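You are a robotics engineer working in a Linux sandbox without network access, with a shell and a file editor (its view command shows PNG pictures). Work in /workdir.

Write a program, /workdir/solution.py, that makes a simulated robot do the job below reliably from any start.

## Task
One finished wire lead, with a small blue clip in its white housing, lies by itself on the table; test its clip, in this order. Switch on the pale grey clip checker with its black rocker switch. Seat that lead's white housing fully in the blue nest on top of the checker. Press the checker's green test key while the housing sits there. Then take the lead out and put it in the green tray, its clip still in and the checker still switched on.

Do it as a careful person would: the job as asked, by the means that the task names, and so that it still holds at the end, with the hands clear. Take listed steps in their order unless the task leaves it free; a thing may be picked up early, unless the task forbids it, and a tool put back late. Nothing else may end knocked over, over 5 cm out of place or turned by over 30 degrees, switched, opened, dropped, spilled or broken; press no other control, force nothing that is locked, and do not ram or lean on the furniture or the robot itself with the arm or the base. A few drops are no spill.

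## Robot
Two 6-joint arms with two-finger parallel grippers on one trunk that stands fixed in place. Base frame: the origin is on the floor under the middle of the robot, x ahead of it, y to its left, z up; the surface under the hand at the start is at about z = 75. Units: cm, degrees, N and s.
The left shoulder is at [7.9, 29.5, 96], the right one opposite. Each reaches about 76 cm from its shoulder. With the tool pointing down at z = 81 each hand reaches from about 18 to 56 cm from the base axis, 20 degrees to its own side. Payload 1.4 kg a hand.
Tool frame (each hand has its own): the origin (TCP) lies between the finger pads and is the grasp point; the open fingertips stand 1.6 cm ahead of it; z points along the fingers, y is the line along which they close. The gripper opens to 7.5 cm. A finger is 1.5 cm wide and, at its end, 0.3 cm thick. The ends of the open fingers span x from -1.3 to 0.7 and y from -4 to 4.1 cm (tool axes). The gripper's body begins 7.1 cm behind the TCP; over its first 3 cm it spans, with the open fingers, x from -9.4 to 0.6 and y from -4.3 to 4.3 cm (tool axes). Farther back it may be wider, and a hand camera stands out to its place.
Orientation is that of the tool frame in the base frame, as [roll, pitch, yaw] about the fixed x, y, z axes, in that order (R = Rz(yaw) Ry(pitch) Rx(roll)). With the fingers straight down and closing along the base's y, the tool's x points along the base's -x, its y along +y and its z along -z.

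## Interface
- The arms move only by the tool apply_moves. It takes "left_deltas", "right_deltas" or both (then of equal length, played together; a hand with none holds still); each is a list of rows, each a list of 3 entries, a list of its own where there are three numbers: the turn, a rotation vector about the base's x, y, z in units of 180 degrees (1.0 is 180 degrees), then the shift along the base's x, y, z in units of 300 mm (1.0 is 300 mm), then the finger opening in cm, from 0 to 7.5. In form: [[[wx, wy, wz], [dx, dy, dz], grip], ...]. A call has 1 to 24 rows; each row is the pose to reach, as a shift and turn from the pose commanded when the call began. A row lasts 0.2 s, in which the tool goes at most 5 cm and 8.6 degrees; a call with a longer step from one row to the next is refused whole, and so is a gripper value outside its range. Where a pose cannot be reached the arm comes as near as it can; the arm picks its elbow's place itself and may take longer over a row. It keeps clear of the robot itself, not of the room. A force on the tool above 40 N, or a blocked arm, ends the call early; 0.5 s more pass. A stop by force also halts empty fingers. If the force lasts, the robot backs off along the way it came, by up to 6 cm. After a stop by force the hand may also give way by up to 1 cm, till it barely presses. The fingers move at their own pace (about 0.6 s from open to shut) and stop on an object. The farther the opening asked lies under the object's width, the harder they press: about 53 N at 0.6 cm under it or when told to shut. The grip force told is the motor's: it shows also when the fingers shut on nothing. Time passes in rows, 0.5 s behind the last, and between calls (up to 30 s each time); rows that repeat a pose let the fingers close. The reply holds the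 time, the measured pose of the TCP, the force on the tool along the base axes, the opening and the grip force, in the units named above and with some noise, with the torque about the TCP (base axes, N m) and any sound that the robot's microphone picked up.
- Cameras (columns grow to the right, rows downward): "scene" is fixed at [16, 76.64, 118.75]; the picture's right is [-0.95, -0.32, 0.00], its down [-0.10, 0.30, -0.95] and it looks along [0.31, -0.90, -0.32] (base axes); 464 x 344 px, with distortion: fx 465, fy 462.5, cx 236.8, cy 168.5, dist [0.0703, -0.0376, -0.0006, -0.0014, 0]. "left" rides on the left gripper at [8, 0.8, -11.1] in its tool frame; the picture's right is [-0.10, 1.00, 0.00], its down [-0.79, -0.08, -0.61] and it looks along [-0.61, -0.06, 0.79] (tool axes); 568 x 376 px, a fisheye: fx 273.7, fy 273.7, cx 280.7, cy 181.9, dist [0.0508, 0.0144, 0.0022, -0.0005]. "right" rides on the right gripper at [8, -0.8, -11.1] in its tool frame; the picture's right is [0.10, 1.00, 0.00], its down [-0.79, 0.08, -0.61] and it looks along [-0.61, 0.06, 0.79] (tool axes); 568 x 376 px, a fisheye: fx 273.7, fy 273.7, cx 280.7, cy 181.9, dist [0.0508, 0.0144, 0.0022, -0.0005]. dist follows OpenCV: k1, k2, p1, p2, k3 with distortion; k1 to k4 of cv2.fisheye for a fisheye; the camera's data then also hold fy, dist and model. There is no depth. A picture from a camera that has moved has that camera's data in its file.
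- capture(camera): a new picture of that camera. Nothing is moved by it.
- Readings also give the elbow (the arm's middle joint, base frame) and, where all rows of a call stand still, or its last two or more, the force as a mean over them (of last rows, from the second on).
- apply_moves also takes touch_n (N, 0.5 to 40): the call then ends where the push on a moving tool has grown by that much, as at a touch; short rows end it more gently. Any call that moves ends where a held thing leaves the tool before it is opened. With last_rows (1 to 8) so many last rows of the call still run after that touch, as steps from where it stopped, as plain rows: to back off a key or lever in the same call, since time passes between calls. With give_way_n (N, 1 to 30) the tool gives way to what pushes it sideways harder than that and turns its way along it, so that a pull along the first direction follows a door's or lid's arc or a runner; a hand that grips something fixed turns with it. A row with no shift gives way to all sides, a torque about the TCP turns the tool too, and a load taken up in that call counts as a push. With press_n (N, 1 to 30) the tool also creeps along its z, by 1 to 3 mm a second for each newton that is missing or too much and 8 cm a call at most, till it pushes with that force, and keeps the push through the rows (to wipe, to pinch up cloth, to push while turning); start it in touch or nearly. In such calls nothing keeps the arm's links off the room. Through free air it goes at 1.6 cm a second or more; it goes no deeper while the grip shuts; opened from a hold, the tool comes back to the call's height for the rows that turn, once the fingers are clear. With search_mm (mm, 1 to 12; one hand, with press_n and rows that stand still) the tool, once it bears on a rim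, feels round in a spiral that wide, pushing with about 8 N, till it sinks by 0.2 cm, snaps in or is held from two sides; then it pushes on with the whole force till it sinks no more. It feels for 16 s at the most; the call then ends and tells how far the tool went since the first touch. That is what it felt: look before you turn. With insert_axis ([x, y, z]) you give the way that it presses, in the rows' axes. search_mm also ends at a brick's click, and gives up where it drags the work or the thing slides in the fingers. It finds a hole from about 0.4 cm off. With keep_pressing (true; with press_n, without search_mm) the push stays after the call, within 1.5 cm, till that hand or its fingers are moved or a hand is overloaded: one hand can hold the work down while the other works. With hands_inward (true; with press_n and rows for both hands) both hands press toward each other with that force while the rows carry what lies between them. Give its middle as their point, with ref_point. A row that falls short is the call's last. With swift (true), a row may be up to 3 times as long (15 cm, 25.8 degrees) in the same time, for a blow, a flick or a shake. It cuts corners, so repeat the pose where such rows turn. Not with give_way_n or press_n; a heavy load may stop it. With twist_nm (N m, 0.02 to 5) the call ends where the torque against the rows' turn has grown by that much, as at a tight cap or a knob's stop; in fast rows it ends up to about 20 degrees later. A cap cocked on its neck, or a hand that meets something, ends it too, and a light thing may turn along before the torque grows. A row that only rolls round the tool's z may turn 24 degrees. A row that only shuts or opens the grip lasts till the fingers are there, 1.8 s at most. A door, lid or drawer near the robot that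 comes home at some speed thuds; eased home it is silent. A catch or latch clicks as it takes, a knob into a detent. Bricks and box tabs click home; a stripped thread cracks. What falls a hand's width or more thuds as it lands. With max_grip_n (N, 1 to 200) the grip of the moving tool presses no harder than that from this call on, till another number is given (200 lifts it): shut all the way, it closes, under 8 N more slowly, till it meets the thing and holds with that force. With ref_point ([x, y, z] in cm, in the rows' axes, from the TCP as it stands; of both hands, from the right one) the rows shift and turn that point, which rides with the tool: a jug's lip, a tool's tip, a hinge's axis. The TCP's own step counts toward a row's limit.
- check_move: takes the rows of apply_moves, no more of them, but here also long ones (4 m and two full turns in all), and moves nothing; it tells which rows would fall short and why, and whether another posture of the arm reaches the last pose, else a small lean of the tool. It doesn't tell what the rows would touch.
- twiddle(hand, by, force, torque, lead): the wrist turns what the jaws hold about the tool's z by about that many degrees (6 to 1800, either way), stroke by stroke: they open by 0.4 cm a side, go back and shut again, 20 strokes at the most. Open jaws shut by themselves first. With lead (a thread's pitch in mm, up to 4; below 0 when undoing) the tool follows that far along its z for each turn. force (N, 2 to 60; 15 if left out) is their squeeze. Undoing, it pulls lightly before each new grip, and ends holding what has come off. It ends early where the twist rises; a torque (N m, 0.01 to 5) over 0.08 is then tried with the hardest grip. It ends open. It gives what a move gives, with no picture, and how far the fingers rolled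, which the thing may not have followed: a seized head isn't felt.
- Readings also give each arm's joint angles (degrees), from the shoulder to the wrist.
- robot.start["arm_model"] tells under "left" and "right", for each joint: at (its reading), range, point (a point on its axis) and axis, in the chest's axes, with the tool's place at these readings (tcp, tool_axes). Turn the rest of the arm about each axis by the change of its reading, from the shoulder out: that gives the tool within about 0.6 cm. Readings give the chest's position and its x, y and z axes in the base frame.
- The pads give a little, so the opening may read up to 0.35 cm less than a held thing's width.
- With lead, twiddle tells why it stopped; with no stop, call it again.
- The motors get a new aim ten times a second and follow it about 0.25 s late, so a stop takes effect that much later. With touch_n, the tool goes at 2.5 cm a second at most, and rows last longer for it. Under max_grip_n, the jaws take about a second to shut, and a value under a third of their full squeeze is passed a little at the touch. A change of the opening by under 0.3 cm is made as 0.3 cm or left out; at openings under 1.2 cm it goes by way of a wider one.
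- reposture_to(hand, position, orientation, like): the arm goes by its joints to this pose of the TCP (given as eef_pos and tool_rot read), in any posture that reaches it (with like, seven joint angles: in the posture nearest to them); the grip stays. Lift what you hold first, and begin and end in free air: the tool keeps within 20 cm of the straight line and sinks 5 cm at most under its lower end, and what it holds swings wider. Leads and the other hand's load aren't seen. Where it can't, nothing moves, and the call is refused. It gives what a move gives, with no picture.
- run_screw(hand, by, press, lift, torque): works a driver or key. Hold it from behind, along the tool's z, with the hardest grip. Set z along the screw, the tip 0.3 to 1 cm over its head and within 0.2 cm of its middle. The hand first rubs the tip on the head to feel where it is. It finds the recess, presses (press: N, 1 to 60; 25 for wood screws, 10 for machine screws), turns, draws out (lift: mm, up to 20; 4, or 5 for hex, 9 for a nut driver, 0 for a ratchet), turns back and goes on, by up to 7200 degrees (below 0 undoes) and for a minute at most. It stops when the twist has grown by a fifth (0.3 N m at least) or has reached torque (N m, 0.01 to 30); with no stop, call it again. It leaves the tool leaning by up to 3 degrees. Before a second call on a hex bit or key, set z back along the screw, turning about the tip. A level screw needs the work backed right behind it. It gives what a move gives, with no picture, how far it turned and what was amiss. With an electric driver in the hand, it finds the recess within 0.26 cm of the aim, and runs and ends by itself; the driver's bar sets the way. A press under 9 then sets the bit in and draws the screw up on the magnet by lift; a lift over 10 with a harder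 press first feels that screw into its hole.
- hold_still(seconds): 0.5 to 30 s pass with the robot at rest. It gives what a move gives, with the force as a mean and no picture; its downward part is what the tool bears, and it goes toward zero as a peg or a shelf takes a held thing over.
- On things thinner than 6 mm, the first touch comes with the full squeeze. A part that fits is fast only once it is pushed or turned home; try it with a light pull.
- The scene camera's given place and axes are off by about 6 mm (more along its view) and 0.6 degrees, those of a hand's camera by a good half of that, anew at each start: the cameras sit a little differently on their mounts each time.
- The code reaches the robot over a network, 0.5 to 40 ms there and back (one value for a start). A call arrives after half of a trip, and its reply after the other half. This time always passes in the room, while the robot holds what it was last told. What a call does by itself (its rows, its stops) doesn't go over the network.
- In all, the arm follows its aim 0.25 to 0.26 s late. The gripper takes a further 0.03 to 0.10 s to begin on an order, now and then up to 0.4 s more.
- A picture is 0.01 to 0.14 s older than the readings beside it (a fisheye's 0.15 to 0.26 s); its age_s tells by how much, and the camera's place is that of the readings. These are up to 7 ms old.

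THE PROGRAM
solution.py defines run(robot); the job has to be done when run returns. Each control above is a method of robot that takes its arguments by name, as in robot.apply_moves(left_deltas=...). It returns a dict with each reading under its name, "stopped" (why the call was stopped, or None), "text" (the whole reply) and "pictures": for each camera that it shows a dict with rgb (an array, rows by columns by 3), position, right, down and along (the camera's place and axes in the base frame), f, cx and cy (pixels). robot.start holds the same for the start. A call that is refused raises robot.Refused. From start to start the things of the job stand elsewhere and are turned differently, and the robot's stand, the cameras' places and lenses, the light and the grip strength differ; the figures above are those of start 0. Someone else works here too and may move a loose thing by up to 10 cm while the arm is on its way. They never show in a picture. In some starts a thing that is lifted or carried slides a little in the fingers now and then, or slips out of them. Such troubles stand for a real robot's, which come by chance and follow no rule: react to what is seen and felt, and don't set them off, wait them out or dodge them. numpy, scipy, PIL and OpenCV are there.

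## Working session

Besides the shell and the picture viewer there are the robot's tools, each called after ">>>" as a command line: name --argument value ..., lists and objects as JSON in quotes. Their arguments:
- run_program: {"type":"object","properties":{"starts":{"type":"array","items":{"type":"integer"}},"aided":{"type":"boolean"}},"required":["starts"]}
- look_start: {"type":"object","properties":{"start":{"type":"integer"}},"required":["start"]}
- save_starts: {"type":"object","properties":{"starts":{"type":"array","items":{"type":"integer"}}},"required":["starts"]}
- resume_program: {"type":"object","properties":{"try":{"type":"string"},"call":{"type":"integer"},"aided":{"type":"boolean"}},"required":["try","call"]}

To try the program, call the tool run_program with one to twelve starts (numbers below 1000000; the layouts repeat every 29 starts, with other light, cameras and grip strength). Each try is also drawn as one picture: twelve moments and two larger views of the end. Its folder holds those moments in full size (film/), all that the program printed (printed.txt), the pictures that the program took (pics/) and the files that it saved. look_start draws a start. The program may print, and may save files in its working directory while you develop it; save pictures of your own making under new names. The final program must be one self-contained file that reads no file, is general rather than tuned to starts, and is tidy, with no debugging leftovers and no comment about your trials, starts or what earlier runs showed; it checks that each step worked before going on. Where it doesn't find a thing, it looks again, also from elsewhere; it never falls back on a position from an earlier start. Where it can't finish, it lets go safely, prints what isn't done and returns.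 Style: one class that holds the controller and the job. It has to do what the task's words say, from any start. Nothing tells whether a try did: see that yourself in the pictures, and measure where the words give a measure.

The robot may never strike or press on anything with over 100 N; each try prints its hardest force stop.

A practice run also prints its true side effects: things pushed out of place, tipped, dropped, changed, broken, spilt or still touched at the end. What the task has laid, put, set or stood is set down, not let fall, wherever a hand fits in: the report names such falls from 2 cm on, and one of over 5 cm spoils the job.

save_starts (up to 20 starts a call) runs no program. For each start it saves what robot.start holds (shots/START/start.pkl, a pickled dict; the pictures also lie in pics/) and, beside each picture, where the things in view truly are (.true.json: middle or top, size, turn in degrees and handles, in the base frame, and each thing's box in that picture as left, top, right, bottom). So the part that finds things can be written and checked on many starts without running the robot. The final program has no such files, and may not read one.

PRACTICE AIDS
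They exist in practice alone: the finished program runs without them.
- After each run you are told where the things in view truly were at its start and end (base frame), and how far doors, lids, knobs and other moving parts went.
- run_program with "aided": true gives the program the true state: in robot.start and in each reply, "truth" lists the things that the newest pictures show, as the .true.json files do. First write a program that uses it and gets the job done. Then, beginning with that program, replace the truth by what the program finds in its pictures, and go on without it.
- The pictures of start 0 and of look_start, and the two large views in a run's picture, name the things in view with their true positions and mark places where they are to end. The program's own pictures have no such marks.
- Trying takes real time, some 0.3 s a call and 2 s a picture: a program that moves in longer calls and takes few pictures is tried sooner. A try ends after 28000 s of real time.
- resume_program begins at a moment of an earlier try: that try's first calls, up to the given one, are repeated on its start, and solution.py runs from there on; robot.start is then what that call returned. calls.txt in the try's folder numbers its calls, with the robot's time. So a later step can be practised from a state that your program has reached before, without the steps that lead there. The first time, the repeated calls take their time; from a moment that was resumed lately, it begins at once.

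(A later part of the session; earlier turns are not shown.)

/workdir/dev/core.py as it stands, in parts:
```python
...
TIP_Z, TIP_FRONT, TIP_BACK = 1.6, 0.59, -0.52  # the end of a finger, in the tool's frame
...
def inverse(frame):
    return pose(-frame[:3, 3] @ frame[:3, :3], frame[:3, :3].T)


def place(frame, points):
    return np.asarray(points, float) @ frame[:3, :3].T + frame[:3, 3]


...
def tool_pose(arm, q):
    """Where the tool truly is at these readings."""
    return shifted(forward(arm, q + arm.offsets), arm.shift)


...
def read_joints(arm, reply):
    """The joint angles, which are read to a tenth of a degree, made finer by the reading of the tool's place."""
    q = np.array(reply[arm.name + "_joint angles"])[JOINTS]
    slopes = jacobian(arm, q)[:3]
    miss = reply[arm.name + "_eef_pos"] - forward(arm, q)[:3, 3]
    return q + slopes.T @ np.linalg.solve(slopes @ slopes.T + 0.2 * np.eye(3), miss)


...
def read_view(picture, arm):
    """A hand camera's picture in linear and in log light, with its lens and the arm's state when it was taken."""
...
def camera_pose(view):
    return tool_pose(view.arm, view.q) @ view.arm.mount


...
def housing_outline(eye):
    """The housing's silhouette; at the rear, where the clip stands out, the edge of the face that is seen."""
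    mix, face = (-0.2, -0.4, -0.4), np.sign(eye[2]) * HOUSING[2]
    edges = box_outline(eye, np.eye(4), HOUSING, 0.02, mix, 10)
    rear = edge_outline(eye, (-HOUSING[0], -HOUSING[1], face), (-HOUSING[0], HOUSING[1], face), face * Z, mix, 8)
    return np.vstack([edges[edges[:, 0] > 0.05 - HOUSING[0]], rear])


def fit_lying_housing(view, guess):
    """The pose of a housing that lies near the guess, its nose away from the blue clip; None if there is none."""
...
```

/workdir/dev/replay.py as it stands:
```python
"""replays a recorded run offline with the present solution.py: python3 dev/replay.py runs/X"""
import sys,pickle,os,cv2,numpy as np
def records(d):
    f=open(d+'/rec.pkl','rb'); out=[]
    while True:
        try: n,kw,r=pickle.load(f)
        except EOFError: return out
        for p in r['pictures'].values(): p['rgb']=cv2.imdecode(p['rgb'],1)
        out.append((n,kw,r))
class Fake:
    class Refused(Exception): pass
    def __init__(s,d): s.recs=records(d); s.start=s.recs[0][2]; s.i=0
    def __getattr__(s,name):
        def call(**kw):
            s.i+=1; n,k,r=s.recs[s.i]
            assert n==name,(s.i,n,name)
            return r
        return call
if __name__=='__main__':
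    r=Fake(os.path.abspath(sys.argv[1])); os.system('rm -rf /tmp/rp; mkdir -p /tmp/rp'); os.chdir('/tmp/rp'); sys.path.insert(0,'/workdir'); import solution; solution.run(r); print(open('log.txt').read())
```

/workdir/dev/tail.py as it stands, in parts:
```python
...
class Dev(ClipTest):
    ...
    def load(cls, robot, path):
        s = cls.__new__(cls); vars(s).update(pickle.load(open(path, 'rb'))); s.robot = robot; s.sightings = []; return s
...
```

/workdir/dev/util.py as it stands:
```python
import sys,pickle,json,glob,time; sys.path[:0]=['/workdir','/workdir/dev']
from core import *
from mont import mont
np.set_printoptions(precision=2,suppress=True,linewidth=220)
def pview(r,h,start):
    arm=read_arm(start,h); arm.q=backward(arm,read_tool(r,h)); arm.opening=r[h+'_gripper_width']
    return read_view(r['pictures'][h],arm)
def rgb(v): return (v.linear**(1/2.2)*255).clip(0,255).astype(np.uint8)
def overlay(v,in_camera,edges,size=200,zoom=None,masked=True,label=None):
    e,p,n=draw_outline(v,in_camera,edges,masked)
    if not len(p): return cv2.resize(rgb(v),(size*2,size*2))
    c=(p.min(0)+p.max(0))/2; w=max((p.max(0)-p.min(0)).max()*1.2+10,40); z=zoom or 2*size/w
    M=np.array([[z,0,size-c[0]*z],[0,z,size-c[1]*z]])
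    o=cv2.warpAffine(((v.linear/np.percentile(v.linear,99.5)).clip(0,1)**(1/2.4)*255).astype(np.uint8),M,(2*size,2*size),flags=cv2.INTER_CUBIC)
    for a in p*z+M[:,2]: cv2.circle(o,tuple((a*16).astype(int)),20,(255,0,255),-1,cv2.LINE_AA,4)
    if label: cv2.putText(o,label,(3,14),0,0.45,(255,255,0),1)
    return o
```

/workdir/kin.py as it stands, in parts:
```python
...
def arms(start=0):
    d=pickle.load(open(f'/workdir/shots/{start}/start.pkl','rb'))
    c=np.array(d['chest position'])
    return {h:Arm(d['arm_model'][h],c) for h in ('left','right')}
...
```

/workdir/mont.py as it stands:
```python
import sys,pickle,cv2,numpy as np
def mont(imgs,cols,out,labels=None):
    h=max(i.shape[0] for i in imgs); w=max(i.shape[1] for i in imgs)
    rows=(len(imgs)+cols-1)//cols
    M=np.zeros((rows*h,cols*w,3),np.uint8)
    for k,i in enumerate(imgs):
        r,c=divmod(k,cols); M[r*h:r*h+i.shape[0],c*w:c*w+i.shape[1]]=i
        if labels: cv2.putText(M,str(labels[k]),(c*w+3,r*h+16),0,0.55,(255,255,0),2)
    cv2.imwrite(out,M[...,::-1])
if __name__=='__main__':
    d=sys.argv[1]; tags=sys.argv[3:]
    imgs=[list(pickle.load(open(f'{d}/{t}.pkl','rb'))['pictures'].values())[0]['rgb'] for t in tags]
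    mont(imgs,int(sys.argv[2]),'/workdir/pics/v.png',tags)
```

View /workdir/pics/p.png

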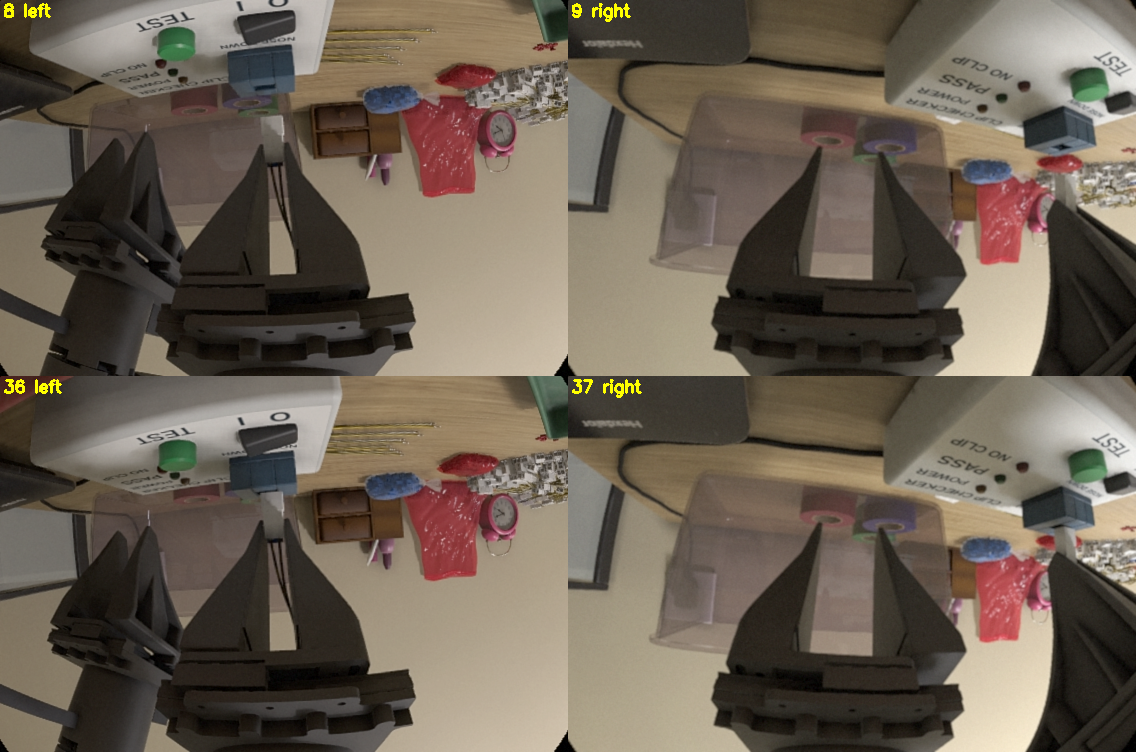

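View /workdir/pics/v.png

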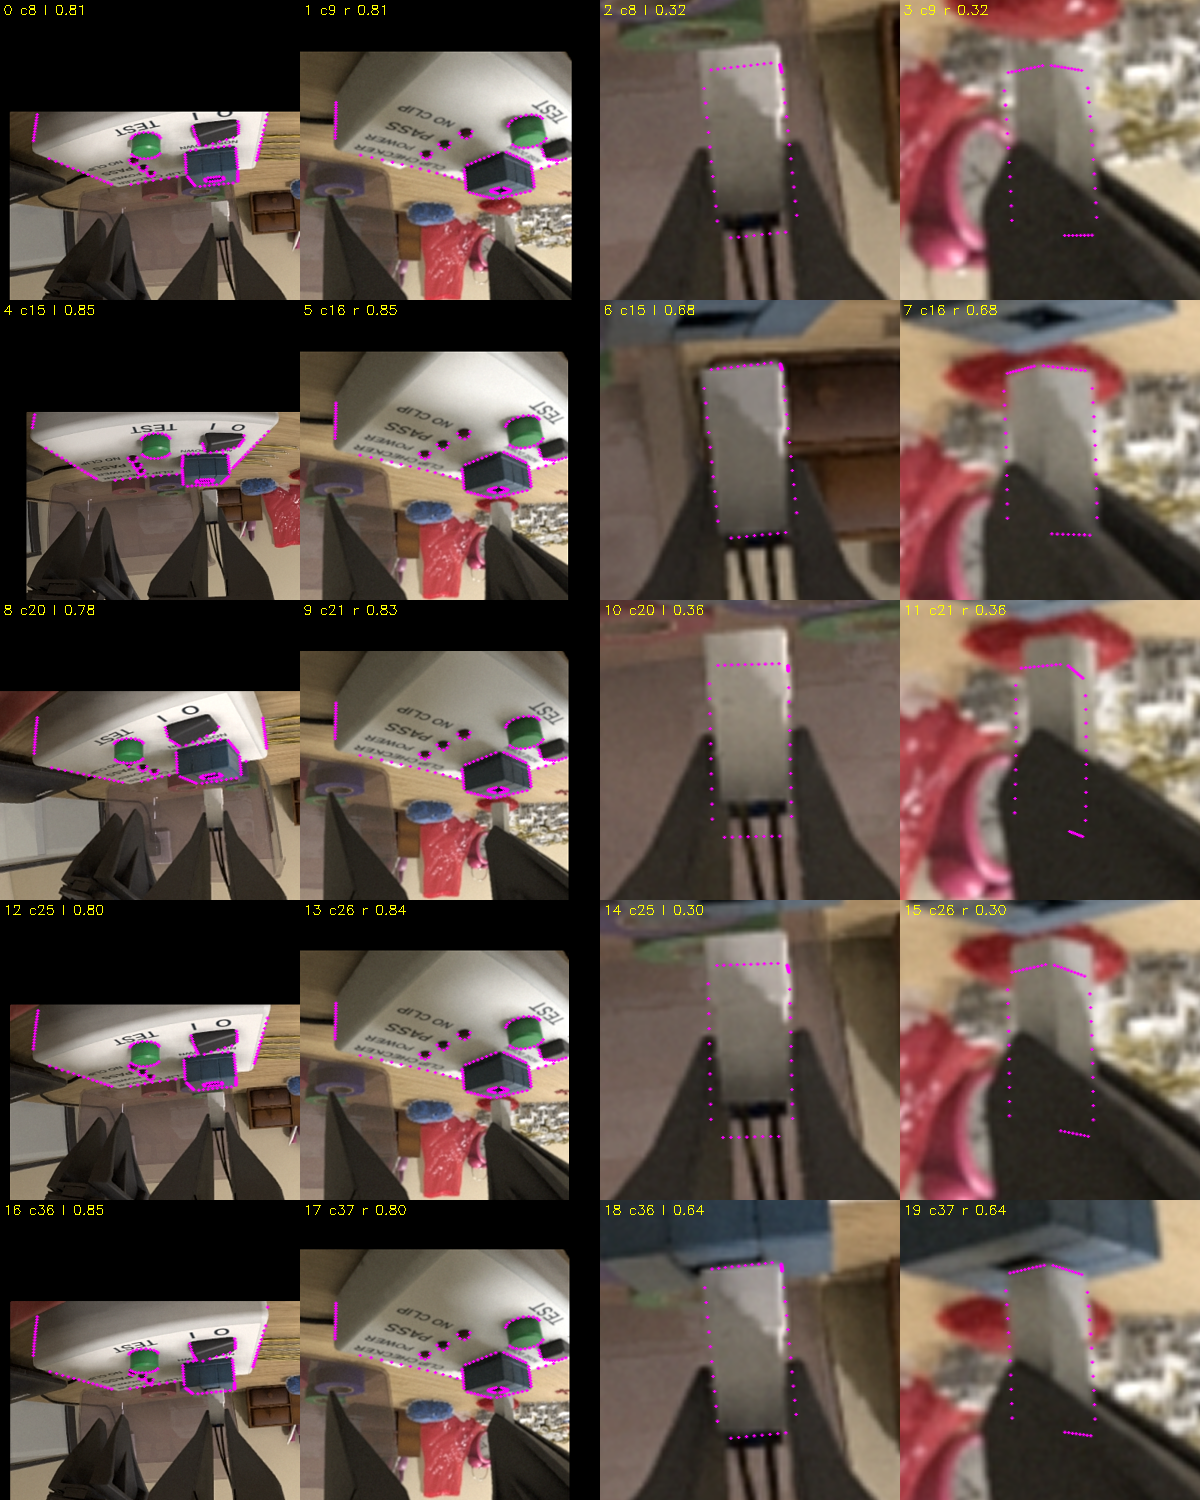

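```bash
cd /workdir && cat >> dev/util.py <<'E'
from replay import records
import copy
def views(run,state):
    """all captured views of a run with the calibration of a saved state"""
    st=pickle.load(open(state,'rb')); arms={a.name:a for a in st['arms']}; out={}; last={}
    for i,(n,kw,r) in enumerate(records(run)):
        if 'left_eef_pos' in r: last=r
        if n=='capture':
            h=kw['camera']; a=arms[h]; a.q=read_joints(a,last); a.opening=last[h+'_gripper_width']
            v=read_view(r['pictures'][h],a); v.truth={t['name']:t for t in r.get('truth') or []}; v.reply=last; v.tools={k:tool_pose(b,read_joints(b,last)) for k,b in arms.items()}; out[i]=v
    return st,out
def P(T): return f'{T[:3, 3]} {Rotation.from_matrix(T[:3, :3]).as_euler("xyz", degrees=True).round(1)}'
E
cat > dev/t_a.py <<'E'
from util import *
st,V=views('/workdir/runs/010_start17','/workdir/dev/st17_handed.pkl')
H=st['housing']; print(P(H))
for i in (3,5):
    H=fit_lying_housing(V[i],H); print(P(H),P(V[i].tools['right']))
for i,(n,kw,r) in enumerate(records('/workdir/runs/010_start17')[:18]):
    if n=='apply_moves':
        a=st['arms'][1]; T=tool_pose(a,read_joints(a,r)); print(i,place(T,[TIP_FRONT,0,TIP_Z]),r['right_ft_force'],r['right_gripper_width'])
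for i,v in V.items():
    t=v.truth.get('finished wire lead'); 
    if t: print(i,t['centre'],t['yaw'],t['tilt'],P(v.tools['right']@st['arms'][1].held))
o=[]
for i in (17,35,27,30,34,43):
    v=V[i]; Hh=v.tools['right']@st['arms'][1].held if i<43 else v.tools['left']@st['arms'][0].held; ic=inverse(camera_pose(v))@Hh
    o.append(overlay(v,ic,housing_outline(inverse(ic)[:3,3]),250,masked=False))
mont(o,3,'/workdir/pics/v.png')
E
cd dev; python3 t_a.py
```

```text
[34.22 -8.34 75.36] [ 0.   0.  -0.3]
[34.57 -8.37 75.23] [0.  0.  0.9] [34.9  -8.49 82.77] [-179.9   10.2  179.7]
[34.61 -8.21 75.03] [0.  0.  0.8] [35.07 -8.31 77.86] [-179.8    9.5 -179.1]
1 [36.21 -5.29 94.89] [-3.4, -3.0, -0.9] 2.99
2 [34.6  -8.49 81.1 ] [3.5, 2.2, -1.1] 2.99
4 [34.75 -8.32 76.19] [-1.1, -0.1, 1.8] 2.99
6 [34.75 -8.28 75.1 ] [-1.2, 0.1, 6.1] 2.98
7 [34.75 -8.28 75.1 ] [2.3, 1.2, 8.2] 2.98
8 [34.77 -8.31 75.1 ] [1.3, 1.2, 7.6] 2.98
9 [34.76 -8.31 75.1 ] [1.5, 1.2, 7.7] 2.98
10 [34.76 -8.31 75.1 ] [1.0, 0.8, 7.3] 2.98
11 [34.76 -8.31 75.1 ] [1.1, 0.8, 7.1] 2.98
12 [34.76 -8.3  75.1 ] [1.2, 0.2, 7.6] 2.98
13 [34.76 -8.3  75.1 ] [1.8, 0.5, 7.8] 2.98
14 [34.74 -8.3  75.1 ] [0.5, 0.4, 6.9] 2.98
15 [34.86 -8.19 75.09] [1.4, 0.6, 6.7] 0.96
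16 [34.81 -8.11 82.77] [1.0, 0.0, -2.0] 0.96
3 [34.2, -8.0, 75.4] -90.0 90 [34.47 -8.49 81.03] [-0.1 -0.9 -0.4]
5 [34.2, -8.0, 75.4] -90.0 90 [34.62 -8.32 76.12] [-0.2 -0.3  0.9]
17 [34.2, -7.9, 83.0] -90.0 90 [34.67 -8.11 82.71] [-0.  -0.5  1. ]
27 [41.8, -0.1, 92.0] -157.0 29 [42.05 -0.01 91.78] [ 28.7  60.3 -41.3]
30 [41.8, -0.1, 92.0] -157.0 29 [42.05 -0.01 91.77] [ 28.7  60.3 -41.3]
34 [41.8, -0.1, 92.0] -157.0 29 [42.05 -0.02 91.76] [ 28.7  60.3 -41.4]
35 [41.8, -0.1, 92.0] -157.0 29 [42.05 -0.02 91.76] [ 28.7  60.3 -41.4]
37 [41.8, -0.1, 92.0] -157.0 29 [42.02 -0.02 91.77] [ 28.5  60.4 -41.5]
40 [41.8, -0.1, 92.0] -157.0 29 [42.46 -2.31 93.4 ] [ 27.9  60.4 -41.8]
42 [41.8, -0.1, 92.0] -157.0 29 [43.27 -6.31 96.02] [ 27.3  60.7 -42.1]
43 [41.8, -0.1, 92.0] -157.0 29 [43.27 -6.31 96.02] [ 27.3  60.7 -42.1]
```

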